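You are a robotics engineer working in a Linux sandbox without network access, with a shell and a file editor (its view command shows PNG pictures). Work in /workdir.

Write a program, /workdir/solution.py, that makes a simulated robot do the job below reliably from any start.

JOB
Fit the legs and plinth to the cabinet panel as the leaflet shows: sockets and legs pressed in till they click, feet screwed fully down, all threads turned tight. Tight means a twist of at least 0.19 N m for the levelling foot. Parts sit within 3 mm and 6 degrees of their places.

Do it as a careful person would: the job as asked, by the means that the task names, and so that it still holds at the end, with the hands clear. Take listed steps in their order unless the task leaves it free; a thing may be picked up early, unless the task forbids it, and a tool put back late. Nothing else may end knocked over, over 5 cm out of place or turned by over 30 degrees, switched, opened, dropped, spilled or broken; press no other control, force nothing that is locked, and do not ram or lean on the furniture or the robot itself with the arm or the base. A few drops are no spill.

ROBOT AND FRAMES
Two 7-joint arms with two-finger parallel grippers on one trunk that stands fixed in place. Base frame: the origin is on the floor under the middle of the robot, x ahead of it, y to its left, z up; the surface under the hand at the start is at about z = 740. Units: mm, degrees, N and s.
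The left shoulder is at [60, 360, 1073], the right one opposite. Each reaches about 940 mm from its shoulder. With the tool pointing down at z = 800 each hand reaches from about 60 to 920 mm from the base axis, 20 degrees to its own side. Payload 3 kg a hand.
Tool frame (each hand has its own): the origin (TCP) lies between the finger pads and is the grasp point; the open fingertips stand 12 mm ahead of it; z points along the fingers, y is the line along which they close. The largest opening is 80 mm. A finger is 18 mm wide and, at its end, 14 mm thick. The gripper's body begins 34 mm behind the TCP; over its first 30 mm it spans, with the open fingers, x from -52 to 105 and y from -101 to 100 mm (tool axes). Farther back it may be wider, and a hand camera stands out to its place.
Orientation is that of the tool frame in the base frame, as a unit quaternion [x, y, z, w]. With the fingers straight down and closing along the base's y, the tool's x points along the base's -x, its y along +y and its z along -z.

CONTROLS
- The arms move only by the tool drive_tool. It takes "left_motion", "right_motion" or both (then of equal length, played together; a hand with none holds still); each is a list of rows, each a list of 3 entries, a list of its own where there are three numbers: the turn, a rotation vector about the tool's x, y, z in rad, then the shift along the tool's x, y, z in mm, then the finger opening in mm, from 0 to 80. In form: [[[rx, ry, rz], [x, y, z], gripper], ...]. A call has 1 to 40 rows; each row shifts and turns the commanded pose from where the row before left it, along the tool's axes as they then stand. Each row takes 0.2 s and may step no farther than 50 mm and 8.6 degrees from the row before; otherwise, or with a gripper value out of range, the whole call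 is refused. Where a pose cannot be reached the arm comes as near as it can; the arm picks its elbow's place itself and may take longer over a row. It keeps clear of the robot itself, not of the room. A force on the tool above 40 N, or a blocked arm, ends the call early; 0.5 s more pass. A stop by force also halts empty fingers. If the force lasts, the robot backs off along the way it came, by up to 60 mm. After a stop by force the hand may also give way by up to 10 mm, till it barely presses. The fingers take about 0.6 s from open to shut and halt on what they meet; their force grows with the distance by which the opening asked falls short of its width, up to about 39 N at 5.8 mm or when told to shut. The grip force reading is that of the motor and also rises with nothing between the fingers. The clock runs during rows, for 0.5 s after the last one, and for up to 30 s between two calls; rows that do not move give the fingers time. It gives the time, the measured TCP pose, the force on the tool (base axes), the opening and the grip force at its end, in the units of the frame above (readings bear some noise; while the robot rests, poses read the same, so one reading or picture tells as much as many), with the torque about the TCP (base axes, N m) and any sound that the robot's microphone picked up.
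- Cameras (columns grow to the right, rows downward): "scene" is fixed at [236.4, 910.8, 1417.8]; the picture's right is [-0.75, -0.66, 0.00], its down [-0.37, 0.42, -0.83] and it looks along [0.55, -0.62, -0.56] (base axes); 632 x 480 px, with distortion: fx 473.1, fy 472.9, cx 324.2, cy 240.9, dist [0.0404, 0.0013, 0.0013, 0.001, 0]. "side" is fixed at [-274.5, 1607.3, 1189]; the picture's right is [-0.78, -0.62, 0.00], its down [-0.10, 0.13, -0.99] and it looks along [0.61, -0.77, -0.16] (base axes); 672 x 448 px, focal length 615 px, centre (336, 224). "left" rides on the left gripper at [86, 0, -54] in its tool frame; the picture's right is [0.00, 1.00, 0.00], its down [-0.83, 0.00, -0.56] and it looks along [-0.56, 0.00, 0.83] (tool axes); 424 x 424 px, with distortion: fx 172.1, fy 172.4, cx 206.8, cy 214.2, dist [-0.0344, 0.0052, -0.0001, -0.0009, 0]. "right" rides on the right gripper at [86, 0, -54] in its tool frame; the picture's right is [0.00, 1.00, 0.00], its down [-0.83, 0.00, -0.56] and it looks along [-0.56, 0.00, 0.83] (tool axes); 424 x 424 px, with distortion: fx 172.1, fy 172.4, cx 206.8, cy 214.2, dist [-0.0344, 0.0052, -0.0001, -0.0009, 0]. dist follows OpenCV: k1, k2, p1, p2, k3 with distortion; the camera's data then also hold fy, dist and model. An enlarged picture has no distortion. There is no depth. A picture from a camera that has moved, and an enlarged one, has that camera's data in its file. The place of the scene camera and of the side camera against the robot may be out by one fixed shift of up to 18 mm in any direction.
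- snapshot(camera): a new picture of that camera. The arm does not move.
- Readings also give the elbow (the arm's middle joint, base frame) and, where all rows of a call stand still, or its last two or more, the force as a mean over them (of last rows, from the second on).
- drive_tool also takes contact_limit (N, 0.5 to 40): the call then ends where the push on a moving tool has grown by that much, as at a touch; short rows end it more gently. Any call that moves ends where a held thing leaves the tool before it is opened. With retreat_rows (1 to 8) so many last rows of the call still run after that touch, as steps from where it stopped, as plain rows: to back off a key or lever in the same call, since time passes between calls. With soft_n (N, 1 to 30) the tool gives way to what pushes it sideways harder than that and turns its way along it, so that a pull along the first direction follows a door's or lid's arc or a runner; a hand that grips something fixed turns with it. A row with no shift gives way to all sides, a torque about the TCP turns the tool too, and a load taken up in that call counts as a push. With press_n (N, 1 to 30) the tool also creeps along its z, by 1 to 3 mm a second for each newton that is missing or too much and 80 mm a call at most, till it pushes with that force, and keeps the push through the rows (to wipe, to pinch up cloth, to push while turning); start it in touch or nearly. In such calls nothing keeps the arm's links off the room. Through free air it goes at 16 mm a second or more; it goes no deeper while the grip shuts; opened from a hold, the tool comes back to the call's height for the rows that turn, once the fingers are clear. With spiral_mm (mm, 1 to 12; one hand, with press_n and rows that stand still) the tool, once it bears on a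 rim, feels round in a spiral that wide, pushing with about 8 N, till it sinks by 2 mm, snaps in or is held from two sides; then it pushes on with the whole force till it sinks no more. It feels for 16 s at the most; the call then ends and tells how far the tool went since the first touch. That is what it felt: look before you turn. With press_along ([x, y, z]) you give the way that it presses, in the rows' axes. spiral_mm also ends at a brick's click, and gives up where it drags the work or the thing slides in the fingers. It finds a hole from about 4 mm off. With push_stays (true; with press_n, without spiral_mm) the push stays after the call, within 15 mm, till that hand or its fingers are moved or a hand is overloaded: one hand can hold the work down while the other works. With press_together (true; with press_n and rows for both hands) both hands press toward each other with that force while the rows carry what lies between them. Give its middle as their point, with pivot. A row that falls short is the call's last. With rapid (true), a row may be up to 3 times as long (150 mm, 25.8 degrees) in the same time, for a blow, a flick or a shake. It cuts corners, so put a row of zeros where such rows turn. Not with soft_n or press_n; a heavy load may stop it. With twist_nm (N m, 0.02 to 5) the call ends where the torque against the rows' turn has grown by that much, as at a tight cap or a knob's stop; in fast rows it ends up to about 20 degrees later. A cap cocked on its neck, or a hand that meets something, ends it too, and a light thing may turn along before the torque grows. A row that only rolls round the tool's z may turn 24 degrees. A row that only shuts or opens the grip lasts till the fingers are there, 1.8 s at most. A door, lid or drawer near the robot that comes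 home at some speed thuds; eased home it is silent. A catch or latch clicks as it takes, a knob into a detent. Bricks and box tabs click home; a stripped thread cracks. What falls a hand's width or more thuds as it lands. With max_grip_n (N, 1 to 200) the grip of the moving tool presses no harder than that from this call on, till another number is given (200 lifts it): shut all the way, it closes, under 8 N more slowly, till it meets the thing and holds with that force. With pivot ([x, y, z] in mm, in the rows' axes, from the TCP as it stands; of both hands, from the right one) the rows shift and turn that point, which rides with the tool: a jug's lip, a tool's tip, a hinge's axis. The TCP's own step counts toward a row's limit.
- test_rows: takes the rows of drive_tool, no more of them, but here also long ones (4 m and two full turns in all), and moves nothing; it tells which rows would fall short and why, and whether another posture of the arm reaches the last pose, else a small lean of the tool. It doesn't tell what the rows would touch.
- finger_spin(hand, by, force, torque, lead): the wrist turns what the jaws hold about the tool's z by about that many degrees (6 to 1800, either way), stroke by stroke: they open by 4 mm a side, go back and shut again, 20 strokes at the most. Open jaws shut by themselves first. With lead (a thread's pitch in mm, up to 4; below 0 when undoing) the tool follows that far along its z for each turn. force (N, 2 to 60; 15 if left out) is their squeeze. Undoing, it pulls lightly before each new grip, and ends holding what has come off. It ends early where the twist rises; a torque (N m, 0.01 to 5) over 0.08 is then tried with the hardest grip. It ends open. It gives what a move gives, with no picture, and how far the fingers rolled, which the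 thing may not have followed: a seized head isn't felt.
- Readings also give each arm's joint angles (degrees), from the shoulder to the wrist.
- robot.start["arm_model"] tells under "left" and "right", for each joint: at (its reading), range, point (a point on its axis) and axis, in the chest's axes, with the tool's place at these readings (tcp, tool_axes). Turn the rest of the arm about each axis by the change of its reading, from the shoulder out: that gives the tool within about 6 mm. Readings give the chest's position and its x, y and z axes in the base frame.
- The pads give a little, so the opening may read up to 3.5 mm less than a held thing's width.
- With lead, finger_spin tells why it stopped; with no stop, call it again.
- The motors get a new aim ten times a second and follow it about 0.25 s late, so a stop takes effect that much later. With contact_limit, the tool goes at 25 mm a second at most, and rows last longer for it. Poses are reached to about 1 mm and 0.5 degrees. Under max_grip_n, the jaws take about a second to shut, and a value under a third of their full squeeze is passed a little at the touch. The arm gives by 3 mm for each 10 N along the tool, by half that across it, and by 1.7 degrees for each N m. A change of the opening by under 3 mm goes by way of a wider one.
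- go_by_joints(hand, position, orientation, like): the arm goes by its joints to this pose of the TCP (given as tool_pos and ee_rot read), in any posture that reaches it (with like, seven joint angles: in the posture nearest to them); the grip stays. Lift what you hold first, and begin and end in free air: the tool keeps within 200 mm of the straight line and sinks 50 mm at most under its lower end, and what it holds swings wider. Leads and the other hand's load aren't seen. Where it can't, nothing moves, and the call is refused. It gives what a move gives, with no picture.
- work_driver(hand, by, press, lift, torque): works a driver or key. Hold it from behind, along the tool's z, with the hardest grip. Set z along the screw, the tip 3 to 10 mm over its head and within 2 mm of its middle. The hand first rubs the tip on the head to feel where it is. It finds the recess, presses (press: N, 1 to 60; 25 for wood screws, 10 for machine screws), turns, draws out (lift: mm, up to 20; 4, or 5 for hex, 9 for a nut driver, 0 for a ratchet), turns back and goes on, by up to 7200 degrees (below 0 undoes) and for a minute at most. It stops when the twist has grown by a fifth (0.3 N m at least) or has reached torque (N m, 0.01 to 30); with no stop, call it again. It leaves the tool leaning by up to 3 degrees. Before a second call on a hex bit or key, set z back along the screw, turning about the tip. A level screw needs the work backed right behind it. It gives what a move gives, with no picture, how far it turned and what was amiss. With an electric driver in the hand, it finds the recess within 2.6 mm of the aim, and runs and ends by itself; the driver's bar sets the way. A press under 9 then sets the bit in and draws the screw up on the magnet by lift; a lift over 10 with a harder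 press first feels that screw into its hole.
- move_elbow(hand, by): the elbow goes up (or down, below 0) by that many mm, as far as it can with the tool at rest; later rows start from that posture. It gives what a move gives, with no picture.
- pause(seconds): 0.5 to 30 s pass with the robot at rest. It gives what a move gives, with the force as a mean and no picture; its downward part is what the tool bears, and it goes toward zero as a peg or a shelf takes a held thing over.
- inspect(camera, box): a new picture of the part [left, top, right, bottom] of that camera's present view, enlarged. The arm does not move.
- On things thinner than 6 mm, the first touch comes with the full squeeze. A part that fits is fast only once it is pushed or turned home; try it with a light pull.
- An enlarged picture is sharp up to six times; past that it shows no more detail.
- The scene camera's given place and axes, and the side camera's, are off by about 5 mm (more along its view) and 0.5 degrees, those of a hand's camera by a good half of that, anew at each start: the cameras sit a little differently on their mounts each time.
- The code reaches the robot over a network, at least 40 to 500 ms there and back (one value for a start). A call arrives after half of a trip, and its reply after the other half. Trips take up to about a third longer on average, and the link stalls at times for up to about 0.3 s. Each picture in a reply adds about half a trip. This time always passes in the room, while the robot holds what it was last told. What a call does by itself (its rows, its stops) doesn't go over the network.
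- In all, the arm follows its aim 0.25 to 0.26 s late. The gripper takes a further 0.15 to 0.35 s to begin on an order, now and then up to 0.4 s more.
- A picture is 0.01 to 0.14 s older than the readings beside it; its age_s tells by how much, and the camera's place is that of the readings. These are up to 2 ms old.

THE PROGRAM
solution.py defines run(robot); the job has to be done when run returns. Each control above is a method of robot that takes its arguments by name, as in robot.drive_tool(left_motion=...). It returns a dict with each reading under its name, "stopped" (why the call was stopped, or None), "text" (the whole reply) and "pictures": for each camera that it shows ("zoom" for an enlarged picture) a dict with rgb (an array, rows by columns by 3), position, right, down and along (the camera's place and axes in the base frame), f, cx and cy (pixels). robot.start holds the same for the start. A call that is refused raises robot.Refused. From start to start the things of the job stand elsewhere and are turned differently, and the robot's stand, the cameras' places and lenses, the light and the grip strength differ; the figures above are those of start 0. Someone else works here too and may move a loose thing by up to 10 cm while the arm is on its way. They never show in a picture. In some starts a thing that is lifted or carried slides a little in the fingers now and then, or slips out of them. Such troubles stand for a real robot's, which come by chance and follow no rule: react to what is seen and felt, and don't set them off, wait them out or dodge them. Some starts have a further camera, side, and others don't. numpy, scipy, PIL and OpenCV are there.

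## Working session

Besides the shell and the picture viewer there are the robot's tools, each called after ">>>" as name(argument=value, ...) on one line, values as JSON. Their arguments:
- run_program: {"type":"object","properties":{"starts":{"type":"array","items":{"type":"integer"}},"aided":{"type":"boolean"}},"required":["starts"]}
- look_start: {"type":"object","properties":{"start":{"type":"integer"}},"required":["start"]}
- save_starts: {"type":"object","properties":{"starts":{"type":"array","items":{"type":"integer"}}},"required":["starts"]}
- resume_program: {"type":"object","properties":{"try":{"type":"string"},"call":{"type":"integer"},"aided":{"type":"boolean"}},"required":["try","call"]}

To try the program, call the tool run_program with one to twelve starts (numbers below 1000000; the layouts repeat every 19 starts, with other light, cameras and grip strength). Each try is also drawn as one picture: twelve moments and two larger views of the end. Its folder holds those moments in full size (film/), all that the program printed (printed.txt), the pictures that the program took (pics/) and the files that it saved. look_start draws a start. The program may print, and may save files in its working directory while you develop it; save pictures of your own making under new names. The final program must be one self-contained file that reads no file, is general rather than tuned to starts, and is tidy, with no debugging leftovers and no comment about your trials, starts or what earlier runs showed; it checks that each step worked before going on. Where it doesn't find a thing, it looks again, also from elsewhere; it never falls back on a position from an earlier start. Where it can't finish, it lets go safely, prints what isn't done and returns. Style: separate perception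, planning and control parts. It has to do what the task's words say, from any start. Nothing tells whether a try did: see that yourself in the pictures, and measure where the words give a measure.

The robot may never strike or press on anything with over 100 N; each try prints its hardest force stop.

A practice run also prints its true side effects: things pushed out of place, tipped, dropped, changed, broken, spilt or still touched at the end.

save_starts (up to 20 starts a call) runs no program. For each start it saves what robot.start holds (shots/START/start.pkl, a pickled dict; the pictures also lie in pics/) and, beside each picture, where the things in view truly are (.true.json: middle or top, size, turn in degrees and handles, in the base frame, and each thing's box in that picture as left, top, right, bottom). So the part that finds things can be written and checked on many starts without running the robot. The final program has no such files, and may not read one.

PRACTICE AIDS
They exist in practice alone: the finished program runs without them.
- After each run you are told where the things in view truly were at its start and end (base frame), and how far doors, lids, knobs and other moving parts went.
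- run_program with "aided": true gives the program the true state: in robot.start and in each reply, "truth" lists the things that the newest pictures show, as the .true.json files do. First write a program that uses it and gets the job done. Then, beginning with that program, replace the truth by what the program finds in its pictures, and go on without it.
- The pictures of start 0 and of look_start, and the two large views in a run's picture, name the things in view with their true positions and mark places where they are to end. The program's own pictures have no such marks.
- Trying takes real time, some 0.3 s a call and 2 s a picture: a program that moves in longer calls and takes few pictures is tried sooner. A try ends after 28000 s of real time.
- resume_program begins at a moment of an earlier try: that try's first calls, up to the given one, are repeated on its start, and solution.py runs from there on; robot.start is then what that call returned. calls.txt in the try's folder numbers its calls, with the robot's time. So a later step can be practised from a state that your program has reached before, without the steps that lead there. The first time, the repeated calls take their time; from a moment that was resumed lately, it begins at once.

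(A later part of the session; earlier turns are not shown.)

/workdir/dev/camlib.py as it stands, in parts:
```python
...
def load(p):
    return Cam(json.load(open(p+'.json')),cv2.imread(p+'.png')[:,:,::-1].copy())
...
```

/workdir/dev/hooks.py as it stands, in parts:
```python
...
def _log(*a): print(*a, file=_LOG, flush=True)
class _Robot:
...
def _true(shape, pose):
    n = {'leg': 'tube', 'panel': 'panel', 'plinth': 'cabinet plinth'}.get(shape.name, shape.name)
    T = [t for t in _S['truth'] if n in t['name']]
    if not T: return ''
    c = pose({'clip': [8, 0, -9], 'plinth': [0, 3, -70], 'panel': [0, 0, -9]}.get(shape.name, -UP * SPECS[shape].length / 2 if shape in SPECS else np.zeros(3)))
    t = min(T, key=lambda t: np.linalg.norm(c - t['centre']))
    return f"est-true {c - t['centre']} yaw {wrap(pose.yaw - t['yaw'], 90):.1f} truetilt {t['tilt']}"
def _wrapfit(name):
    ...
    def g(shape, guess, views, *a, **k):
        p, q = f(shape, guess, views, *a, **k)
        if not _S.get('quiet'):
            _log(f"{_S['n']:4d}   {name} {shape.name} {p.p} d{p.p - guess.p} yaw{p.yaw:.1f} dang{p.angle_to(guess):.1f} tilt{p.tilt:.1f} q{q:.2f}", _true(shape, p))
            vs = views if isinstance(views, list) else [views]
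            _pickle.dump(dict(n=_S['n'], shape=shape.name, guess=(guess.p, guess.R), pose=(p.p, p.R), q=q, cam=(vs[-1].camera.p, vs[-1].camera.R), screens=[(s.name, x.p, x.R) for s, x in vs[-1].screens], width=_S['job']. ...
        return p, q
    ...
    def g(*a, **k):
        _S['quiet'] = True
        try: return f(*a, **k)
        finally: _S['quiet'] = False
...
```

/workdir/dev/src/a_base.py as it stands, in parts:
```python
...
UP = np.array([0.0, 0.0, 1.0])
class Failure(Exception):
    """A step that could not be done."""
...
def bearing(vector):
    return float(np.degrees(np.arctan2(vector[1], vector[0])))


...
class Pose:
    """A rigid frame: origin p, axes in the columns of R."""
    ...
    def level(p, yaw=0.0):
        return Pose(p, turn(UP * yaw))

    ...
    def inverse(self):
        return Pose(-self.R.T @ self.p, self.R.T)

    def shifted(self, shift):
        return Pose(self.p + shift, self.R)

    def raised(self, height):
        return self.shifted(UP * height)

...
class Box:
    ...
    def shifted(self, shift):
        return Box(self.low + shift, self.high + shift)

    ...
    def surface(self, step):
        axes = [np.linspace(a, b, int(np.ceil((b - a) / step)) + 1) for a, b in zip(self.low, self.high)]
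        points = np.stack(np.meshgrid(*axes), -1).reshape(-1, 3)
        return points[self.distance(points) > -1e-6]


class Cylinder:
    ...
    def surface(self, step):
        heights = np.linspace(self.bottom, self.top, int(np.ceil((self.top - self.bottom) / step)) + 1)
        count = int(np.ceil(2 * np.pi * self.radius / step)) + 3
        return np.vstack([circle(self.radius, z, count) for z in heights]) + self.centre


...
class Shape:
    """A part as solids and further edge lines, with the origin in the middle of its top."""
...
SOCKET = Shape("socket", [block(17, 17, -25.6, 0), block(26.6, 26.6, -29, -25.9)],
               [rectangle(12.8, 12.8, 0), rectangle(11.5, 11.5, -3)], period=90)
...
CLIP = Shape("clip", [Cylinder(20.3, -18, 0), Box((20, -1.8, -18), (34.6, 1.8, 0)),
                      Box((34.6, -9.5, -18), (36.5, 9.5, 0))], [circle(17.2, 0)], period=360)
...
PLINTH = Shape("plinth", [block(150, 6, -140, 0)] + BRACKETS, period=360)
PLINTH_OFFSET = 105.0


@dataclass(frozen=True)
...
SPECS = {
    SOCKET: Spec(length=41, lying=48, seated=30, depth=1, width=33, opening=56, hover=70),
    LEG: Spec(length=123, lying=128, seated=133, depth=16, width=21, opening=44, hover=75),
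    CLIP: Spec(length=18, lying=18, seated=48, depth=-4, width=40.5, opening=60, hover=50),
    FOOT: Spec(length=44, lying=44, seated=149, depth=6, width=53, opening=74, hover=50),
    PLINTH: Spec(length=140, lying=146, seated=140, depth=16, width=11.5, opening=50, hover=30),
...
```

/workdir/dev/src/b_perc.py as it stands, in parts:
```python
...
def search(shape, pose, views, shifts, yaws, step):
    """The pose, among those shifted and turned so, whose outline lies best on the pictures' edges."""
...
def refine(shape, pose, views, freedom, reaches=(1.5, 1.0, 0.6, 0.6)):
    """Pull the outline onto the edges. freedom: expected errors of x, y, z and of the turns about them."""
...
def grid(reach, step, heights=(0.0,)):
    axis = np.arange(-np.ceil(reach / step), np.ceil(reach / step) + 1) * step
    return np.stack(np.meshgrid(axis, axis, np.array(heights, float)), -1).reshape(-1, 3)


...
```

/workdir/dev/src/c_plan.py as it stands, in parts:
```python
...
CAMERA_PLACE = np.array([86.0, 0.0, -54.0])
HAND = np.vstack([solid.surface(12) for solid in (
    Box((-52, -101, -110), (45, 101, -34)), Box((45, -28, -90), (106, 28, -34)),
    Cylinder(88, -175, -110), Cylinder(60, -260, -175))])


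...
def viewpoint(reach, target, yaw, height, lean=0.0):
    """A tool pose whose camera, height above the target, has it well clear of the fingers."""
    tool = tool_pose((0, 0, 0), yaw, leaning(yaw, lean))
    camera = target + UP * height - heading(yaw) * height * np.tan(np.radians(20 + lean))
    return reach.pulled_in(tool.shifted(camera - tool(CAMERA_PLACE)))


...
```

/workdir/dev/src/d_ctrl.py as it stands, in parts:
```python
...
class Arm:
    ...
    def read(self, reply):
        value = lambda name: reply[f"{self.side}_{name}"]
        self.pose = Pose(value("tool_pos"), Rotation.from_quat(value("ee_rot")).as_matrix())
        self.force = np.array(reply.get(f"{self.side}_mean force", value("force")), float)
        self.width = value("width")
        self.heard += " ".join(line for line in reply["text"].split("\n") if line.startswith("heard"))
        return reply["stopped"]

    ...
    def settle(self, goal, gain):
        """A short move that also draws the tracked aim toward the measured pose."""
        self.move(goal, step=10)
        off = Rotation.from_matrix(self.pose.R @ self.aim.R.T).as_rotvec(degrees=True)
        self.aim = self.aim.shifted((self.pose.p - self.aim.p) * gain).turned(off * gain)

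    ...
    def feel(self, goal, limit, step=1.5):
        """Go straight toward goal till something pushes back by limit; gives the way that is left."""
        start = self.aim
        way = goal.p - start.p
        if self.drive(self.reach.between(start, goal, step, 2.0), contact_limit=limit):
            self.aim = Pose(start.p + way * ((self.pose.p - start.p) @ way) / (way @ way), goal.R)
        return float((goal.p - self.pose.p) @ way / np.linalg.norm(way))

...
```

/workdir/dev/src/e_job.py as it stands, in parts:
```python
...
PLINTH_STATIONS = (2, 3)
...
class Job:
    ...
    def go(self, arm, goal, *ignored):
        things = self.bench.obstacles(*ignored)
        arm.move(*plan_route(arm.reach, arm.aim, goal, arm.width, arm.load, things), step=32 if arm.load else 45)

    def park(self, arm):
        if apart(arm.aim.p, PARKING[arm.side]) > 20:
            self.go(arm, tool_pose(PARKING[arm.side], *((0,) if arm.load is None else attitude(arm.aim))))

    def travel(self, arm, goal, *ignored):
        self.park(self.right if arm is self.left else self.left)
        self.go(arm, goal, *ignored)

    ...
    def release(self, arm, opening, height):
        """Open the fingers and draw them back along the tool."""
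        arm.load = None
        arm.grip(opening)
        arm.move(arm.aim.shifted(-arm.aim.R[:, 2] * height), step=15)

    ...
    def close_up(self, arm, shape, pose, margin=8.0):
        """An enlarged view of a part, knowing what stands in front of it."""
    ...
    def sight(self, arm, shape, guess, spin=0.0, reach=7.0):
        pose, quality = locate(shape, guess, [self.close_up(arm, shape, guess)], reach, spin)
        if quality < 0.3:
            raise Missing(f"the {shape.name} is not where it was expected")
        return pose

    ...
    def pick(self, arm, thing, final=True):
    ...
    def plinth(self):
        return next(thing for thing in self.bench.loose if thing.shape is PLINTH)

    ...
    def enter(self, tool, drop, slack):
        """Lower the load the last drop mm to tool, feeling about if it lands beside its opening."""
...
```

```bash
cd /workdir && cat dev/src/e_job.py dev/build.py dev/hooks.py
```

```text
# ======================================================================================
# The job
# ======================================================================================

PARKING = {"left": (430, 560, 1080), "right": (420, -520, 1080)}
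LOOKOUTS = {"left": [(660, 520, 1020), (760, 380, 1020), (680, 200, 1020)],
            "right": [(660, -20, 1020), (740, -120, 1020), (620, -130, 1020)]}
CALIBRATION_VIEWS = {"left": [(70, 230, -15), (0, 200, 15), (-80, 210, 0), (-160, 210, 0)],
                     "right": [(20, 210, 0), (85, 200, 15), (150, 210, 0)]}
SEARCH_AREA = (540, -300), (1000, 780)
KIT = {SOCKET: 4, LEG: 4, CLIP: 2, FOOT: 4}
PLINTH_STATIONS = (2, 3)
NUDGES = [np.zeros(3)] + [heading(angle) * 1.3 for angle in (0, 180, 90, 270)]
THREAD_PITCH, FOOT_TORQUE = 3.0, 0.28


class Missing(Failure):
    """A part is not where it was last seen."""


class Job:
    def __init__(self, robot):
        self.left, self.right = Arm(robot, "left"), Arm(robot, "right")
        self.bench = Bench()

    # ---- getting about

    def go(self, arm, goal, *ignored):
        things = self.bench.obstacles(*ignored)
        arm.move(*plan_route(arm.reach, arm.aim, goal, arm.width, arm.load, things), step=32 if arm.load else 45)

    def park(self, arm):
        if apart(arm.aim.p, PARKING[arm.side]) > 20:
            self.go(arm, tool_pose(PARKING[arm.side], *((0,) if arm.load is None else attitude(arm.aim))))

    def travel(self, arm, goal, *ignored):
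        self.park(self.right if arm is self.left else self.left)
        self.go(arm, goal, *ignored)

    def rise(self, arm, height):
        arm.move(arm.reach.pulled_in(arm.aim.raised(height)), step=15)

    def release(self, arm, opening, height):
        """Open the fingers and draw them back along the tool."""
        arm.load = None
        arm.grip(opening)
        arm.move(arm.aim.shifted(-arm.aim.R[:, 2] * height), step=15)

    # ---- looking

    def close_up(self, arm, shape, pose, margin=8.0):
        """An enlarged view of a part, knowing what stands in front of it."""
        body = np.vstack([shape.surface(15)] if shape.solids else shape.lines)
        view = arm.look(np.vstack([pose(body) + heading(yaw) * margin for yaw in (45, 135, 225, 315)]))
        things = self.bench.obstacles(*self.bench.racks)
        if arm.load:
            things.append(Thing(arm.load.shape, arm.pose * arm.load.pose))
        view.screens += [(thing.shape, thing.pose) for thing in things
                         if thing.shape is not PANEL and not (thing.shape is shape and np.linalg.norm(thing.pose.p - pose.p) < 20)]
        return view

    def tour(self, arm, poses):
        views = []
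        for pose in poses:
            self.travel(arm, pose)
            views.append(arm.look())
        return views

    def calibrate_camera(self, arm, panel_doubt):
        views = self.tour(arm, [viewpoint(arm.reach, self.bench.panel.p, *view) for view in CALIBRATION_VIEWS[arm.side]])
        panel = find_panel(views[-1:], self.bench.panel.p - 300, self.bench.panel.p + 300, self.bench.panel.p[2])
        if panel is None or apart(panel.p, self.bench.panel.p) < 15:
            panel = self.bench.panel
        for reach in (14, 3):
            sightings = sight_holes(panel, views, reach)
            if len(sightings) < 12:
                raise Failure("the panel's holes do not show clearly")
            mount, panel, error = calibrate(panel, sightings, panel_doubt)
            for view in views:
                view.camera = view.given * mount
        if error > 0.6:
            raise Failure("the views of the panel do not agree")
        arm.mount, self.bench.panel = mount, panel

    def survey(self):
        """Find the panel, check both cameras against its holes, and find the parts."""
        left_views = self.tour(self.left, [tool_pose(place, 0) for place in LOOKOUTS["left"]])
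        self.bench.panel = find_panel(left_views, *SEARCH_AREA, TABLE + PANEL_THICKNESS)
        if self.bench.panel is None:
            raise Failure("the panel is not in sight")
        self.calibrate_camera(self.left, 20)
        self.calibrate_camera(self.right, 0.2)
        for view in left_views:
            view.camera = view.given * self.left.mount
        right_views = self.tour(self.right, [tool_pose(place, 0) for place in LOOKOUTS["right"]])
        self.take_stock(left_views + right_views)
        self.bench.racks = racks_under(self.bench.loose, self.bench.table)
        align_with_racks(self.bench)

    def take_stock(self, views):
        bench = self.bench
        found = find_parts({shape: bench.table + SPECS[shape].lying for shape in KIT}, views, *SEARCH_AREA)
        found = [(shape, pose) for shape, pose in found if Thing(PANEL, bench.panel.raised(200)).distance(np.r_[pose.p[:2], bench.panel.p[2] + 195]) > 0]
        bench.loose = []
        for shape, count in KIT.items():
            poses = [pose for other, pose in found if other is shape][:count]
            bench.loose += [Thing(shape, pose) for pose in poses]
            if len(poses) < count:
                raise Failure(f"only {len(poses)} of {count} parts '{shape.name}' are in sight")
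        plinth = find_plinth(views[-3:], (580, -440), (900, 0), bench.table + SPECS[PLINTH].lying)
        if plinth is None:
            raise Failure("the plinth is not in sight")
        bench.loose.append(Thing(PLINTH, plinth))

    def find_panel_again(self, reach=12.0, spin=4.0):
        bench = self.bench
        views = self.tour(self.left, [viewpoint(self.left.reach, bench.panel.p, 0, 310)])
        pose, quality = locate(bench.assembly_shape(), bench.panel, views, reach, spin)
        if quality < 0.3:
            raise Failure("the panel is not where it was left")
        bench.panel = pose

    def sight(self, arm, shape, guess, spin=0.0, reach=7.0):
        pose, quality = locate(shape, guess, [self.close_up(arm, shape, guess)], reach, spin)
        if quality < 0.3:
            raise Missing(f"the {shape.name} is not where it was expected")
        return pose

    def check_load(self, arm):
        load = arm.load
        guess = arm.pose * load.pose
        pose, quality = locate_held(load.shape, guess, arm.look(guess(load.shape.surface(15) * 1.1)))
        if quality < 0.25:
            raise Failure(f"the {load.shape.name} does not show in the fingers")
        load.pose = arm.pose.inverse() * pose

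    # ---- loose parts

    def grasp_for(self, arm, thing, final=True, ignored=()):
        things = self.bench.obstacles(thing, *ignored, *self.bench.racks)
        return plan_grasp(arm.reach, thing, things, self.bench.table, final)

    def pick(self, arm, thing, final=True):
        spec = SPECS[thing.shape]
        grasp = self.grasp_for(arm, thing, final)
        if grasp is None:
            raise Failure(f"there is no room to grasp the {thing.shape.name}")
        arm.opening = spec.opening
        self.travel(arm, approach_of(grasp, thing))
        seen = self.sight(arm, thing.shape, thing.pose, {CLIP: 12, SOCKET: 4, PLINTH: 2}.get(thing.shape, 0))
        if thing.shape is PLINTH:
            seen = seen * Pose(((seen.inverse() * thing.pose).p[0], 0, 0))
        grasp, thing.pose = seen * thing.pose.inverse() * grasp, seen
        back = -grasp.R[:, 2]
        arm.move(grasp.shifted(back * (spec.depth + 28)), step=20)
        arm.settle(grasp.shifted(back * (spec.depth + 17)), 0.5)
        if arm.feel(grasp, 6, step=5) > 3:
            raise Missing(f"the fingers met something above the {thing.shape.name}")
        place = arm.pose.inverse() * thing.pose
        arm.grip(0)
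        if abs(arm.width - spec.width) > 3.5:
            raise Missing(f"the fingers did not close on the {thing.shape.name}")
        self.bench.loose.remove(thing)
        arm.load = Thing(thing.shape, between_pads(thing.shape, place))
        self.rise(arm, 35)

    def set_down(self, arm, tool):
        load = arm.load
        self.travel(arm, tool.raised(40))
        arm.close_in(tool, (15, 8))
        if arm.feel(tool.raised(-6), 2.5, step=1.0) < 1:
            raise Failure(f"there is nothing under the {load.shape.name}")
        rest = arm.pose * load.pose
        self.bench.loose.append(Thing(load.shape, Pose.level((*rest.p[:2], self.bench.table + SPECS[load.shape].length), rest.yaw)))
        self.release(arm, SPECS[load.shape].opening, SPECS[load.shape].depth + 40)

    def plinth(self):
        return next(thing for thing in self.bench.loose if thing.shape is PLINTH)

    def move_plinth_aside(self):
        plinth = self.plinth()
        self.pick(self.right, plinth)
        edge = min(thing.pose.p[1] for thing in self.bench.loose + self.bench.racks)
        spot = Pose.level((plinth.pose.p[0], edge - 150, self.bench.table + SPECS[PLINTH].length), plinth.pose.yaw)
        self.set_down(self.right, spot * self.right.load.pose.inverse())

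    def relay(self, thing, reserved=()):
        """Put a loose part where the left hand can take it upright."""
        options = [(self.left, True), (self.right, False), (self.left, False)]
        if not any(self.grasp_for(arm, thing, final) for arm, final in options):
            self.move_plinth_aside()
        arm, final = next(((arm, final) for arm, final in options if self.grasp_for(arm, thing, final)), options[-1])
        self.pick(arm, thing, final)
        tool = plan_spot(arm.reach, arm.aim, self.left.reach, arm.load, self.bench, list(reserved))
        if tool is None:
            raise Failure(f"there is no free spot for the {thing.shape.name}")
        self.set_down(arm, tool)

    def fetch(self, shape):
        """Have a part of this shape in the left hand."""
        arm = self.left
        for _ in range(3):
            if arm.load:
                return
            things = sorted((thing for thing in self.bench.loose if thing.shape is shape),
                            key=lambda thing: apart(thing.pose.p, arm.reach.shoulder))
            ready = next((thing for thing in things if self.grasp_for(arm, thing)), None)
            if ready:
                self.pick(arm, ready)
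            elif any(self.grasp_for(arm, thing, ignored=[self.plinth()]) for thing in things):
                self.move_plinth_aside()
            else:
                self.relay(things[0])
        if not arm.load:
            raise Failure(f"no {shape.name} could be fetched")

    # ---- fitting

    def line_up(self, shape, station, base, drop, handle=None):
        """Hold the load above its base on the panel, look at both, and give the tool pose that seats it."""
        arm, bench = self.left, self.bench
        seat = bench.seat(shape, station)
        tool = tool_for(arm.reach, seat, arm.load, handle and bench.panel * handle)
        if tool is None:
            raise Failure(f"the place of the {shape.name} is out of reach")
        turned = seat.inverse() * tool * arm.load.pose
        self.travel(arm, arm.reach.pulled_in(tool.raised(drop + SPECS[shape].hover)))
        self.check_load(arm)
        guess = bench.panel * Pose(STATIONS[station]) if base is HOLE_PAIR else bench.seat(base, station)
        seen = self.sight(arm, base, guess)
        bench.panel = bench.panel.shifted(seen.p - guess.p)
        return bench.seat(shape, station) * turned * arm.load.pose.inverse()

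    def enter(self, tool, drop, slack):
        """Lower the load the last drop mm to tool, feeling about if it lands beside its opening."""
        arm = self.left
        arm.close_in(tool, (drop + 22, drop + 12, drop + 6))
        for nudge in NUDGES:
            arm.settle(tool.shifted(nudge).raised(drop + 3), 0.25)
            if arm.feel(tool.shifted(nudge), 7) < slack:
                return
            self.rise(arm, 4)
        self.rise(arm, drop + 20)
        raise Failure(f"the {arm.load.shape.name} did not go in")

    def click_in(self, shape, station, base, drop, handle=None):
        arm = self.left
        self.fetch(shape)
        tool = self.line_up(shape, station, base, drop, handle)
        arm.heard = ""
        self.enter(tool, drop, 7)
        if not arm.press_till_click(20):
            self.rise(arm, drop + 30)
            raise Failure(f"the {shape.name} did not click")
        arm.move(Pose((*arm.aim.p[:2], arm.pose.p[2]), arm.aim.R))
        self.bench.mark_fitted(shape, station)

    def fit_first_socket(self):
        """Fit one socket and pull the panel by it to where both hands can work on it."""
        arm, bench = self.left, self.bench
        height = SPECS[SOCKET].seated - SPECS[SOCKET].depth
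        drag = plan_drag(arm.reach, bench, range(4), height)
        if drag is None:
            raise Failure("the panel is out of reach")
        reserved = [Thing(PANEL, pose) for pose in drag.path[::4] + drag.path[-1:]]
        for thing in drag.blockers:
            self.relay(thing, reserved)
        self.fetch(SOCKET)
        self.click_in(SOCKET, drag.station, HOLE_PAIR, 11, drag.handle)
        handle = bench.panel.inverse() * arm.aim
        arm.load = None
        arm.move(*[pose * handle for pose in panel_path(bench.panel, drag.path[-1], drag.pivot_x)], rest=0)
        bench.panel = drag.path[-1]
        self.release(arm, SPECS[SOCKET].opening, 45)
        self.find_panel_again()

    def fit_socket(self, station):
        self.click_in(SOCKET, station, HOLE_PAIR, 11)
        self.release(self.left, SPECS[SOCKET].opening, 45)

    def fit_leg(self, station):
        self.click_in(LEG, station, SOCKET, 20)
        self.release(self.left, SPECS[LEG].opening, 45)

    def fit_clip(self, station):
        arm = self.left
        self.fetch(CLIP)
        free_fall = SPECS[LEG].seated - SPECS[CLIP].seated - 35
        tool = self.line_up(CLIP, station, LEG, free_fall + 53).raised(free_fall)
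        arm.move(tool.raised(60), step=20)
        self.enter(tool, 23, 4)
        self.release(arm, 50, 60)
        self.bench.mark_fitted(CLIP, station)

    def fit_foot(self, station):
        arm = self.left
        self.fetch(FOOT)
        tool = self.line_up(FOOT, station, LEG, 28)
        self.enter(tool.raised(8), 20, 10)
        for _ in range(4):
            if arm.screw(1800, FOOT_TORQUE, THREAD_PITCH):
                break
        self.release(arm, 80, 50)
        self.bench.mark_fitted(FOOT, station)

    def fit_plinth(self):
        raise Failure("not yet")

    def steps(self):
        yield "finding the parts", self.survey
        yield "the first socket", self.fit_first_socket
        for station in range(4):
            if (SOCKET, station) not in self.bench.fitted:
                yield f"socket {station + 1}", lambda: self.fit_socket(station)
        for name, fit, stations in (("leg", self.fit_leg, (2, 0, 3, 1)), ("clip", self.fit_clip, PLINTH_STATIONS),
                                    ("foot", self.fit_foot, (2, 0, 3, 1))):
            for station in stations:
                yield f"{name} {station + 1}", lambda: fit(station)
        yield "the plinth", self.fit_plinth


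def run(robot):
    job = Job(robot)
    for name, step in job.steps():
        step()
"""build.py [final] | [stop=NAME] [resume=RUN:STEP] [extra=FILE]"""
import sys,glob,pickle,base64
src=''.join(open(f).read() for f in sorted(glob.glob('/workdir/dev/src/[a-y]_*.py')))
o=dict(a.split('=',1) for a in sys.argv[1:] if '=' in a)
if 'final' not in sys.argv:
    res='None'
    if 'resume' in o:
        run,step=o['resume'].split(':'); f=open(f'/workdir/runs/{run}/states.pkl','rb')
        while True:
            name,st=pickle.load(f)
            if name==step: break
        st['step']=step; print('resume at call',st['n'])
        res='__import__("pickle").loads(__import__("base64").b64decode(%r))'%base64.b64encode(pickle.dumps(st))
    if 'extra' in o: src+='\n'+open(o['extra']).read()
    src+=f'\n_STOP={o.get("stop")!r}\n_RESUME={res}\n'+open('/workdir/dev/hooks.py').read()
open('/workdir/solution.py','w').write(src); compile(src,'s','exec')


# ---------------- development hooks ----------------
import time as _time, pickle as _pickle, traceback as _tb
np.set_printoptions(suppress=True, precision=2, linewidth=250)
_LOG = open('log.txt', 'w'); _S = dict(n=0, clock=0, truth=[], job=None, k=0)
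def _log(*a): print(*a, file=_LOG, flush=True)
class _Robot:
    def __init__(s, r): s.r = r; s.start = r.start; s.Refused = r.Refused
    def __getattr__(s, name):
        def call(**k):
            r = getattr(s.r, name)(**k); _S['n'] += 1; _S['clock'] = r.get('clock', _S['clock']); _S['reply'] = r
            if r.get('truth') and name in ('snapshot', 'inspect'): _S['truth'] = r['truth']
            if name == 'finger_spin': _log('   spin', r['stopped'], [l for l in r['text'].split('\n') if l.startswith(('fingers', 'strokes', 'heard'))], r['left_tool_pos'])
            return r
        return call
_drive = Arm.drive
def _d(self, poses, **k):
    try: return _drive(self, poses, **k)
    finally:
        r = _S['reply']; g = poses[-1]; y, l = attitude(g)
        _log(f"{_S['n']:4d} {self.side[0]} n{len(poses)} {g.p.round(1)} y{y:.0f} l{np.linalg.norm(l):.1f} e{self.pose.p - g.p} {Rotation.from_matrix(self.pose.R @ g.R.T).as_rotvec(degrees=True)} F{self.force.round(1)} w{self.width}", k or '', (r['stopped'] or '')[:110], *[l for l in r['text'].split('\n') if l.startswith('heard')])
Arm.drive = _d
def _true(shape, pose):
    n = {'leg': 'tube', 'panel': 'panel', 'plinth': 'cabinet plinth'}.get(shape.name, shape.name)
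    T = [t for t in _S['truth'] if n in t['name']]
    if not T: return ''
    c = pose({'clip': [8, 0, -9], 'plinth': [0, 3, -70], 'panel': [0, 0, -9]}.get(shape.name, -UP * SPECS[shape].length / 2 if shape in SPECS else np.zeros(3)))
    t = min(T, key=lambda t: np.linalg.norm(c - t['centre']))
    return f"est-true {c - t['centre']} yaw {wrap(pose.yaw - t['yaw'], 90):.1f} truetilt {t['tilt']}"
def _wrapfit(name):
    f = globals()[name]
    def g(shape, guess, views, *a, **k):
        p, q = f(shape, guess, views, *a, **k)
        if not _S.get('quiet'):
            _log(f"{_S['n']:4d}   {name} {shape.name} {p.p} d{p.p - guess.p} yaw{p.yaw:.1f} dang{p.angle_to(guess):.1f} tilt{p.tilt:.1f} q{q:.2f}", _true(shape, p))
            vs = views if isinstance(views, list) else [views]
            _pickle.dump(dict(n=_S['n'], shape=shape.name, guess=(guess.p, guess.R), pose=(p.p, p.R), q=q, cam=(vs[-1].camera.p, vs[-1].camera.R), screens=[(s.name, x.p, x.R) for s, x in vs[-1].screens], width=_S['job'].left.width), _FITS); _FITS.flush()
        return p, q
    globals()[name] = g
_FITS = open('fits.pkl', 'wb')
_wrapfit('locate'); _wrapfit('locate_held')
def _quiet(name):
    f = globals()[name]
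    def g(*a, **k):
        _S['quiet'] = True
        try: return f(*a, **k)
        finally: _S['quiet'] = False
    globals()[name] = g
_quiet('sight_holes')
_cal = calibrate
def calibrate(*a):
    m, p, e = _cal(*a); _log('   calibrate', len(a[1]), m.p, Rotation.from_matrix(m.R).as_rotvec(degrees=True), p.p, round(p.yaw, 2), round(e, 2)); return m, p, e
_steps = Job.steps
def _state(job):
    P = lambda p: (p.p, p.R); T = lambda t: t and (t.shape.name, P(t.pose), t.shape.solids[0].high[0] if t.shape.name == 'rack' else 0); b = job.bench
    return dict(panel=b.panel and P(b.panel), fitted=[(s.name, k, P(p)) for (s, k), p in b.fitted.items()], loose=[T(t) for t in b.loose], racks=[T(t) for t in b.racks],
                arms={a.side: (P(a.aim), P(a.mount), a.opening, T(a.load)) for a in (job.left, job.right)}, n=_S['n'])
def _st(self):
    _S['job'] = self
    if _RESUME: _restore(self, _RESUME)
    for name, step in _steps(self):
        if _RESUME and _RESUME['step']:
            if name != _RESUME['step']: continue
            _RESUME['step'] = None
        _log('=====', name, 'call', _S['n'], 'clock', _S['clock'], 'cpu', round(_time.process_time()))
        _pickle.dump((name, _state(self)), _STATES); _STATES.flush()
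        if name == _STOP: return
        yield name, step
_STATES = open('states.pkl', 'wb')
Job.steps = _st
def _restore(job, st):
    SH = {s.name: s for s in SPECS}; P = lambda p: Pose(*p); b = job.bench
    T = lambda t: t and Thing(SH[t[0]] if t[0] != 'rack' else Shape('rack', [block(t[2], 32, -26, 0)]), P(t[1]))
    b.panel = P(st['panel']); b.fitted = {(SH[s], k): P(p) for s, k, p in st['fitted']}; b.loose = [T(t) for t in st['loose']]; b.racks = [T(t) for t in st['racks']]
    for a in (job.left, job.right):
        aim, m, a.opening, load = st['arms'][a.side]; a.aim, a.mount, a.load = P(aim), P(m), T(load)
_run = run
def run(robot):
    try: _run(_Robot(robot))
    except Exception: _log(_tb.format_exc()); print(_tb.format_exc()[-500:])
    _log('END call', _S['n'], 'clock', _S['clock'], 'cpu', round(_time.process_time()))
```

```bash
cd /workdir && tail -50 runs/012_start0/log.txt | cut -c1-230; ls runs/012_start0; cat dev/off.py dev/plansim.py dev/t9.py dev/mont.py
```

```text
  70 l n18 [695.3 429.5 835.5] y88 l0.0 e[ 2.17 -1.1  -1.65] [0.   0.16 0.22] F[-0.6  0.5 -0.4] w56.5  
  71   locate socket [694.51 430.38 787.55] d[-0.83  0.88  0.  ] yaw89.7 dang1.7 tilt0.0 q0.58 est-true [-0.49  0.38  0.05] yaw -0.3 truetilt 0
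  72 l n3 [694.5 430.4 815.5] y90 l0.0 e[ 1.29 -1.28 -2.05] [0.   0.16 0.12] F[0.7 0.3 0.1] w56.5  
  73 l n3 [694.5 430.4 804.5] y90 l0.0 e[ 1.69 -0.68 -1.95] [0.   0.16 0.12] F[-0.1  0.3  0.4] w56.5  
  74 l n4 [694.5 430.4 786.5] y90 l0.0 e[-0.21  0.02 -0.15] [0.   0.16 0.12] F[ 0.2 -0.8  0.3] w56.5 {'contact_limit': 6} 
  75 l n2 [694.5 430.4 786.5] y90 l0.0 e[-0.21  0.12  0.05] [0.   0.16 0.12] F[-0.1  0.  -0.2] w33.2  
  76 l n4 [694.5 430.4 821.5] y90 l0.0 e[-0.01  0.82 -0.85] [0.   0.16 0.12] F[ 0.   0.7 -0.9] w33.2  
  77 l n16 [799.3 286.4 867.4] y2 l0.0 e[-0.15  0.81 -0.5 ] [ 0.01 -0.46  0.28] F[-0.6 -0.1 -0.2] w33.2  
  78   locate_held socket [798.76 287.56 868.15] d[-0.32  0.36  0.1 ] yaw2.7 dang0.5 tilt0.4 q0.69 est-true [-0.17  0.42 -0.35] yaw -0.3 truetilt 1
  79   locate hole pair [799.03 288.28 757.55] d[-0.21  1.9   0.  ] yaw-177.6 dang0.0 tilt0.0 q0.48 
  80 l n6 [799.4 287.9 819.3] y2 l0.5 e[-1.07  1.67  0.7 ] [-0.05  0.03 -0.15] F[ 0.1 -0.3 -0.4] w33.2  
  81 l n3 [799.4 287.9 809.3] y2 l0.5 e[ 0.73 -0.03 -0.8 ] [-0.05  0.03  0.08] F[ 0.2 -0.4 -0.5] w33.2  
  82 l n2 [799.4 287.9 803.3] y2 l0.5 e[0.83 0.07 0.3 ] [-0.05  0.03  0.08] F[-0.4 -1.4  0.4] w33.2  
  83 l n2 [799.4 287.9 800.3] y2 l0.5 e[0.03 0.87 0.3 ] [-0.05  0.03  0.08] F[-0.3  0.2 -0.4] w33.2  
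  84 l n10 [799.4 287.9 786.3] y2 l0.5 e[0.43 0.47 7.4 ] [-0.05  0.03  0.31] F[ 1.  -1.  -1.8] w33.2 {'contact_limit': 7} stopped in row 8 (left hand): the force on the tool changed by as much as was asked; the commanded pose now 
  85 l n2 [799.4 288.  797.7] y2 l0.5 e[1.03 0.05 0.09] [-0.16 -0.08  0.08] F[-0.2  0.  -0.5] w33.2  
  86 l n2 [800.7 287.9 800.3] y2 l0.5 e[ 0.43 -0.73  0.1 ] [-0.16 -0.08  0.08] F[-0.4  0.4  0. ] w33.2  
  87 l n10 [800.7 287.9 786.3] y2 l0.5 e[-0.27  0.17  9.6 ] [-0.05 -0.08  0.19] F[-0.8 -0.7  1. ] w33.2 {'contact_limit': 7} stopped in row 8 (left hand): the force on the tool changed by as much as was asked; the commanded pose n
  88 l n2 [800.7 287.8 799.9] y2 l0.5 e[-0.14  1.09 -0.19] [-0.05 -0.08  0.08] F[ 0.2  1.4 -0.4] w33.2  
  89 l n2 [798.1 287.9 800.3] y2 l0.5 e[-0.17  1.17  0.4 ] [-0.05 -0.08  0.08] F[ 0.  -0.6 -0.1] w33.2  
  90 l n10 [798.1 287.9 786.3] y2 l0.5 e[0.73 0.37 7.7 ] [-0.04 -0.31  0.42] F[0.7 0.4 0.4] w33.2 {'contact_limit': 7} stopped in row 9 (left hand): the force on the tool changed by as much as was asked; the commanded pose now li
  91 l n2 [798.  288.1 798. ] y2 l0.5 e[-0.05  0.21  0.2 ] [-0.16 -0.31  0.31] F[ 0.1  0.2 -0.4] w33.2  
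  92 l n2 [799.4 289.2 800.3] y2 l0.5 e[0.03 0.37 0.6 ] [-0.04 -0.31  0.31] F[-0.1  0.1 -1.1] w33.2  
  93 l n10 [799.4 289.2 786.3] y2 l0.5 e[-0.57 -0.13  9.7 ] [-0.05 -0.2   0.42] F[-1.4 -0.1 -0.7] w33.2 {'contact_limit': 7} stopped in row 7 (left hand): the force on the tool changed by as much as was asked; the commanded pose n
  94 l n2 [799.4 289.3 800. ] y2 l0.5 e[-0.27 -0.29 -0.1 ] [-0.04 -0.31  0.31] F[ 0.1 -0.8 -1.4] w33.2  
  95 l n2 [799.4 286.6 800.3] y2 l0.5 e[ 0.03 -0.03 -0.3 ] [-0.04 -0.31  0.31] F[ 0.5  0.6 -0.6] w33.2  
  96 l n10 [799.4 286.6 786.3] y2 l0.5 e[ 0.93 -0.23 11.3 ] [0.29 0.04 0.19] F[-0.5  0.3  0.1] w33.2 {'contact_limit': 7} stopped in row 7 (left hand): the force on the tool changed by as much as was asked; the commanded pose now 
  97 l n2 [799.4 286.6 801.6] y2 l0.5 e[-0.27 -0.02 -0.5 ] [ 0.18 -0.08  0.19] F[ 0.2  0.3 -0.4] w33.2  
  98 l n4 [799.4 286.6 832.6] y2 l0.5 e[ 0.53  0.68 -0.3 ] [ 0.18 -0.08  0.19] F[-0.5 -0.1 -1.1] w33.2  
Traceback (most recent call last):
  File "solution.py", line 1435, in run
    try: _run(_Robot(robot))
         ~~~~^^^^^^^^^^^^^^^
  File "solution.py", line 1352, in run
    step()
    ~~~~^^
  File "solution.py", line 1341, in <lambda>
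    yield f"socket {station + 1}", lambda: self.fit_socket(station)
                                           ~~~~~~~~~~~~~~~^^^^^^^^^
  File "solution.py", line 1305, in fit_socket
    self.click_in(SOCKET, station, HOLE_PAIR, 11)
    ~~~~~~~~~~~~~^^^^^^^^^^^^^^^^^^^^^^^^^^^^^^^^
  File "solution.py", line 1278, in click_in
    self.enter(tool, drop, 7)
    ~~~~~~~~~~^^^^^^^^^^^^^^^
  File "solution.py", line 1271, in enter
    raise Failure(f"the {arm.load.shape.name} did not go in")
<run_path>.Failure: the socket did not go in

END call 98 clock 210.8 cpu 36
calls.txt
film
film.png
fits.pkl
log.txt
pics
printed.txt
solution.py
states.pkl
import sys,glob,json,os,time
import numpy as np, cv2
np.set_printoptions(suppress=True,precision=2,linewidth=200)
_src=''.join(open(f).read() for f in sorted(glob.glob('/workdir/dev/src/[a-y]_*.py')))
exec(compile(_src,'sol','exec'),globals())
CAM=Pose([86,0,-54],np.array([[0,1,0],[-.827,0,-.562],[-.562,0,.827]]).T)
def loadview(f,mount=None,width=80):
    d=json.load(open(f[:-4]+'.json')); d['rgb']=cv2.imread(f)[:,:,::-1]
    g=Pose(d['position'],np.array([d['right'],d['down'],d['along']]).T)
    return View(d,g*CAM.inverse(),width,mount)
def pics(run,kind): return [f for f in sorted(glob.glob(f'{run}/pics/*_{kind}.png'),key=lambda f:int(os.path.basename(f).split('_')[0])) if not os.path.basename(f).startswith('000')]
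def truth(s):
    seen={}
    for f in glob.glob(f'/workdir/shots/{s%19}/pics/*.true.json'):
        for t in json.load(open(f))['things']: seen[(t['name'],tuple(t['centre']))]=t
    return list(seen.values())
def overlay(view,items,scale=2,gamma=0.6,step=2.0):
    im=cv2.resize((255*(view.rgb/255)**gamma).astype(np.uint8)[:,:,::-1],None,fx=scale,fy=scale,interpolation=cv2.INTER_CUBIC).copy()
    for shape,pose in items:
        _,px,_=project_outline(shape,pose,view,step)
        for u in px: cv2.circle(im,tuple(int(v) for v in np.round(((u+.5)*scale-.5)*16)),14,(0,0,255),-1,cv2.LINE_AA,4)
    return im
def tile(ims,cols,out='/tmp/m.jpg'):
    ims=list(ims)
    while len(ims)%cols: ims.append(ims[0]*0)
    cv2.imwrite(out,np.vstack([np.hstack(ims[i:i+cols]) for i in range(0,len(ims),cols)]),[cv2.IMWRITE_JPEG_QUALITY,90])
STARTS=(0,1,2,4,5,6,8,11,12,14,15,17)
__name__='x'
exec(open('/workdir/dev/t9.py').read())
class FA:
    def __init__(s,side): s.side=side; s.reach=Reach(st,side); s.load=None; s.aim=tool_pose(PARKING[side],0); s.width=80
class Sim(Job):
    def __init__(s,k): s.left,s.right=FA('left'),FA('right'); s.bench=bench_of(k); s.log=[]
    def pick(s,arm,thing,upright=True):
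        g=s.grasp_for(arm,thing,upright)
        if g is None: raise Failure('nograsp %s %s'%(thing.shape.name,thing.pose.p))
        s.bench.loose.remove(thing); arm.load=Thing(thing.shape,g.inverse()*thing.pose); arm.aim=g
        if thing.shape not in (SOCKET,LEG): s.log.append(arm.side[0].upper()+thing.shape.name[0]+desc(g))
    def set_down(s,arm,tool):
        p=tool*arm.load.pose; s.bench.loose.append(Thing(arm.load.shape,Pose.level(p.p,p.yaw))); arm.load=None; s.log.append('>%d,%d'%tuple(p.p[:2]))
    def all(s):
        b=s.bench; d=plan_drag(L,b,range(4),29); res=[Thing(PANEL,p) for p in d.path[::4]+d.path[-1:]]
        for t in d.blockers: s.relay(t,res)
        b.panel=d.path[-1]
        for sh,sts in ((SOCKET,range(4)),(LEG,range(4)),(CLIP,(2,3)),(FOOT,range(4))):
            for k in sts:
                s.fetch(sh); t=tool_for(L,b.seat(sh,k),s.left.load)
                if t is None: raise Failure('noplace %s'%sh.name)
                s.left.load=None; b.mark_fitted(sh,k)
        s.pick(s.right,s.plinth()); t=tool_for(R,b.seat(PLINTH,0),s.right.load); s.log.append('P'+desc(t))
for k in ([int(a) for a in sys.argv[1:]] or range(19)):
    j=Sim(k); t0=time.time()
    try: j.all()
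    except Failure as e: j.log.append('FAIL '+str(e))
    print(k,*j.log,round(time.time()-t0))
exec(open('/workdir/dev/off.py').read())
import pickle
st=pickle.load(open('shots/0/start.pkl','rb')); L,R=Reach(st,'left'),Reach(st,'right')
def bench_of(s):
    b=Bench()
    for t in truth(s):
        c=np.array(t['centre']); n=t['name']
        if 'panel' in n: b.panel=Pose.level((*c[:2],758),t['yaw'])
        elif 'clip' in n: b.loose.append(Thing(CLIP,Pose.level(np.r_[c[:2],758]-8*heading(t['yaw']),t['yaw'])))
        elif 'foot' in n: b.loose.append(Thing(FOOT,Pose((*c[:2],784))))
        elif 'socket' in n: b.loose.append(Thing(SOCKET,Pose((*c[:2],788))))
        elif 'tube' in n: b.loose.append(Thing(LEG,Pose((*c[:2],868))))
        elif 'plinth' in n: b.loose.append(Thing(PLINTH,Pose((732,-210,886))))
    b.racks=racks_under(b.loose,740); align_with_racks(b); return b
def desc(g):
    if g is None: return '-'
    y,l=attitude(g); return f'{y:.0f}/{np.linalg.norm(l):.0f}'
if __name__=='__main__':
  for s in range(19):
    b=bench_of(s); t0=time.time(); d=plan_drag(L,b,range(4),29); t1=time.time()
    out=[]
    pl=[t for t in b.loose if t.shape is PLINTH][0]
    for t in sorted(b.loose,key=lambda t:t.pose.p[0]):
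        if t.shape in (FOOT,CLIP) or s==0:
            g=lambda r,u,*w: desc(plan_grasp(r,t,b.obstacles(t,*w,*b.racks),740,u))
            a=g(L,True)
            if a=='-':
                a='Lp'+g(L,True,pl)
                if a=='Lp-': a='R'+g(R,False)
                if a=='R-': a='Rp'+g(R,False,pl)
            out.append(t.shape.name[0]+a)
    print(s,d.station,round(attitude(d.handle)[0]),round(d.pivot_x),len(d.blockers),*out,'%.1f %.1f'%(t1-t0,time.time()-t1))
import sys,glob,cv2,numpy as np,os
def mont(files,out,cols=4,size=424):
    L=[]
    for f in files:
        im=cv2.imread(f); h,w=im.shape[:2]; s=size/max(h,w)
        im=cv2.resize(im,(int(w*s),int(h*s)),interpolation=cv2.INTER_AREA)
        c=np.zeros((size,size,3),np.uint8); c[:im.shape[0],:im.shape[1]]=im
        cv2.putText(c,os.path.basename(f)[:-4],(3,14),0,0.5,(0,255,255),1); L.append(c)
    while len(L)%cols: L.append(L[0]*0)
    cv2.imwrite(out,np.vstack([np.hstack(L[i:i+cols]) for i in range(0,len(L),cols)]),[cv2.IMWRITE_JPEG_QUALITY,90])
if __name__=='__main__':
    d=sys.argv[1] if sys.argv[1]!='-' else sorted(glob.glob('/workdir/runs/*'))[-1]
    a=int(sys.argv[2]) if len(sys.argv)>2 else 1; b=int(sys.argv[3]) if len(sys.argv)>3 else 99999
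    fs=[f for f in sorted(glob.glob(d+'/pics/*.png'),key=lambda f:int(os.path.basename(f).split('_')[0])) if a<=int(os.path.basename(f).split('_')[0])<=b]
    mont(fs,'/tmp/m.jpg',int(sys.argv[4]) if len(sys.argv)>4 else 4,int(sys.argv[5]) if len(sys.argv)>5 else 424); print(len(fs))
```

```bash
cd /workdir && ls runs; ls runs/012_start0/pics | tail -8; cat shots/0/pics/*scene.true.json | head -c 3000
```

```text
002_start0
003_start0
004_start0
005_start0
006_start0
007_start9
008_start9
009_start0
010_start3
010_start9
011_start0
011_start1
011_start11
011_start12
011_start14
011_start15
011_start17
011_start2
011_start4
011_start5
011_start6
011_start8
012_start0
086_left.json
086_left.png
088_zoom.json
088_zoom.png
096_zoom.json
096_zoom.png
097_zoom.json
097_zoom.png
{"time_s": 0.0, "things": [{"name": "cabinet bottom panel", "centre": [765.0, 187.0, 749.0], "size": [300.0, 240.0, 18.0], "yaw": -80.0, "tilt": 0, "foot_top_z": [740.0, 758.0], "box": [275, 221, 429, 328]}, {"name": "plinth clip", "centre": [579.0, -23.0, 749.0], "size": [58.0, 42.0, 18.0], "yaw": -91.0, "tilt": 0, "foot_top_z": [740.0, 758.0], "box": [460, 251, 482, 269]}, {"name": "plinth clip", "centre": [586.0, -149.0, 749.0], "size": [58.0, 42.0, 18.0], "yaw": -93.0, "tilt": 0, "foot_top_z": [740.0, 758.0], "box": [482, 230, 502, 246]}, {"name": "cabinet plinth", "centre": [732.0, -207.0, 816.0], "size": [18.0, 300.0, 140.0], "yaw": -90.0, "tilt": 0, "foot_top_z": [746.0, 886.0], "box": [407, 149, 518, 230]}, {"name": "leg socket", "centre": [611.0, 430.0, 767.0], "size": [54.0, 54.0, 41.0], "yaw": -90.0, "tilt": 0, "foot_top_z": [747.0, 788.0], "box": [319, 336, 360, 373]}, {"name": "leg tube", "centre": [613.0, 530.0, 806.0], "size": [32.0, 32.0, 123.0], "yaw": -90.0, "tilt": 0, "foot_top_z":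 [745.0, 868.0], "box": [289, 340, 310, 397]}, {"name": "levelling foot", "centre": [697.0, -37.0, 762.0], "size": [54.0, 54.0, 44.0], "yaw": -77.0, "tilt": 0, "foot_top_z": [740.0, 784.0], "box": [422, 222, 444, 245]}, {"name": "leg socket", "centre": [695.0, 430.0, 767.0], "size": [54.0, 54.0, 41.0], "yaw": -90.0, "tilt": 0, "foot_top_z": [747.0, 788.0], "box": [286, 314, 325, 349]}, {"name": "leg tube", "centre": [689.0, 530.0, 806.0], "size": [32.0, 32.0, 123.0], "yaw": -90.0, "tilt": 0, "foot_top_z": [745.0, 868.0], "box": [258, 318, 278, 372]}, {"name": "levelling foot", "centre": [711.0, -141.0, 762.0], "size": [54.0, 54.0, 44.0], "yaw": -85.0, "tilt": 0, "foot_top_z": [740.0, 784.0], "box": [438, 205, 460, 227]}, {"name": "leg socket", "centre": [779.0, 430.0, 767.0], "size": [54.0, 54.0, 41.0], "yaw": -90.0, "tilt": 0, "foot_top_z": [747.0, 788.0], "box": [257, 295, 294, 327]}, {"name": "leg tube", "centre": [765.0, 530.0, 806.0], "size": [32.0, 32.0, 123.0], "yaw": -90.0, "tilt": 0, "foot_top_z": [745.0, 868.0], "box": [229, 297, 250, 350]}, {"name": "levelling foot", "centre": [842.0, -39.0, 762.0], "size": [54.0, 54.0, 44.0], "yaw": -101.0, "tilt": 0, "foot_top_z": [740.0, 784.0], "box": [376, 203, 396, 225]}, {"name": "leg socket", "centre": [863.0, 430.0, 767.0], "size": [54.0, 54.0, 41.0], "yaw": -90.0, "tilt": 0, "foot_top_z": [747.0, 788.0], "box": [230, 278, 266, 307]}, {"name": "leg tube", "centre": [841.0, 530.0, 806.0], "size": [32.0, 32.0, 123.0], "yaw": -90.0, "tilt": 0, "foot_top_z": [745.0, 868.0], "box": [202, 279, 224, 331]}, {"name": "levelling foot", "centre": [821.0, -125.0, 762.0], "size": [54.0, 54.0, 44.0], "yaw": -77.0, "tilt": 0, "foot_top_z": [740.0, 784.0], "box": [400, 194, 420, 215]}]}
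```

```bash
cd /workdir && python - <<'E'
p='dev/src/e_job.py'; s=open(p).read()
s=s.replace("        self.enter(tool, drop, 7)\n        if not arm.press","        self.enter(tool, drop, drop - 1.2 if shape is SOCKET else drop - 6)\n        if not arm.press")
s=s.replace('''    def fit_plinth(self):
        raise Failure("not yet")
''','''    def sight_clips(self):
        """The plinth's seat as the heads of the two clips give it."""
        arm, bench = self.left, self.bench
        seats = [bench.seat(CLIP, station) for station in PLINTH_STATIONS]
        self.travel(arm, viewpoint(arm.reach, (seats[0].p + seats[1].p) / 2, seats[0].yaw + 180, 190, 15))
        heads = [self.sight(arm, CLIP, seat, 8)([CLIP_REACH, 0, 0]) for seat in seats]
        middle = Pose.level((heads[0] + heads[1]) / 2, bearing(heads[0] - heads[1]))
        return middle * Pose((0, -6.5, SPECS[PLINTH].seated - SPECS[CLIP].seated))

    def watch_plinth(self):
        """Where the plinth is in the right hand, as the left camera sees it."""
        arm = self.right
        guess = arm.pose * arm.load.pose
        view = self.close_up(self.left, PLINTH, guess)
        view.screens.append((HAND_SHAPE, arm.pose))
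        shifts = grid(8, 1)[:, [0, 2, 1]] @ guess.R.T
        pose, _ = search(PLINTH, guess, [view], shifts, (0,), 1.0)
        pose, quality = refine(PLINTH, pose, [view], (3, 0, 3, 0, 3, 0), (4, 2.5, 1.5, 1, 1))
        if quality < 0.3:
            raise Failure("the plinth does not show in the fingers")
        arm.load.pose = arm.pose.inverse() * pose
        return pose

    def fit_plinth(self):
        arm, bench = self.right, self.bench
        seat = self.sight_clips()
        if not arm.load:
            self.pick(arm, self.plinth())
        inward = seat.R[:, 1]
        tool = seat * arm.load.pose.inverse()
        self.travel(arm, tool.shifted(-inward * 35).raised(30))
        self.go(self.left, viewpoint(self.left.reach, seat.p - UP * 70, bearing(-inward), 240, 30))
        self.watch_plinth()
        tool = seat * arm.load.pose.inverse()
        for gap, gain in ((20, 0.5), (10, 0.5), (5, 0.35)):
            arm.settle(tool.shifted(-inward * gap).raised(30), gain)
        self.watch_plinth()
        tool = seat * arm.load.pose.inverse()
        arm.settle(tool.shifted(inward * 1.0).raised(28), 0)
        self.watch_plinth()
        arm.feel(tool.shifted(inward * 1.0).raised(-2), 6)
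        self.watch_plinth()
        self.release(arm, 30, 50)
        self.park(arm)
        self.park(self.left)
''')
open(p,'w').write(s)
p='dev/src/a_base.py'; s=open(p).read()
s=s.replace("PLINTH_OFFSET = 105.0\n","PLINTH_OFFSET = 105.0\nCLIP_REACH = 36.5\n")
open(p,'w').write(s)
p='dev/src/c_plan.py'; s=open(p).read()
s=s.replace('''HAND = np.vstack([solid.surface(12) for solid in (
    Box((-52, -101, -110), (45, 101, -34)), Box((45, -28, -90), (106, 28, -34)),
    Cylinder(88, -175, -110), Cylinder(60, -260, -175))])
''','''HAND_SHAPE = Shape("hand", [Box((-52, -101, -110), (45, 101, -34)), Box((45, -28, -90), (106, 28, -34)),
                            Cylinder(88, -175, -110), Cylinder(60, -260, -175)])
HAND = HAND_SHAPE.surface(12)
''')
open(p,'w').write(s)
p='dev/hooks.py'; s=open(p).read()
s=s.replace("_wrapfit('locate'); _wrapfit('locate_held')","_wrapfit('locate'); _wrapfit('locate_held')\n_wp = Job.watch_plinth\ndef _w(self):\n    g = self.right.pose * self.right.load.pose; p = _wp(self); _log('   watch', p.p, p.p - g.p, Rotation.from_matrix(p.R @ g.R.T).as_rotvec(degrees=True), _true(PLINTH, p)); return p\nJob.watch_plinth = _w")
s=s.replace("    b.panel = P(st['panel'])","    _S['n'] = st['n'] + 2\n    b.panel = P(st['panel'])")
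open(p,'w').write(s)
E
python dev/build.py resume=012_start0:"socket 1"; sed -n 64,72p runs/012_start0/calls.txt | cut -c1-150; head -3 runs/012_start0/calls.txt | cut -c1-150
```

```text
resume at call 69
64 151.8 s drive_tool
65 153.5 s drive_tool
66 155.0 s drive_tool
67 156.6 s drive_tool
68 163.5 s drive_tool
69 163.8 s snapshot
70 168.7 s drive_tool
71 168.9 s inspect
72 170.7 s drive_tool
1 0.2 s snapshot
2 0.5 s snapshot
3 3.6 s drive_tool
```

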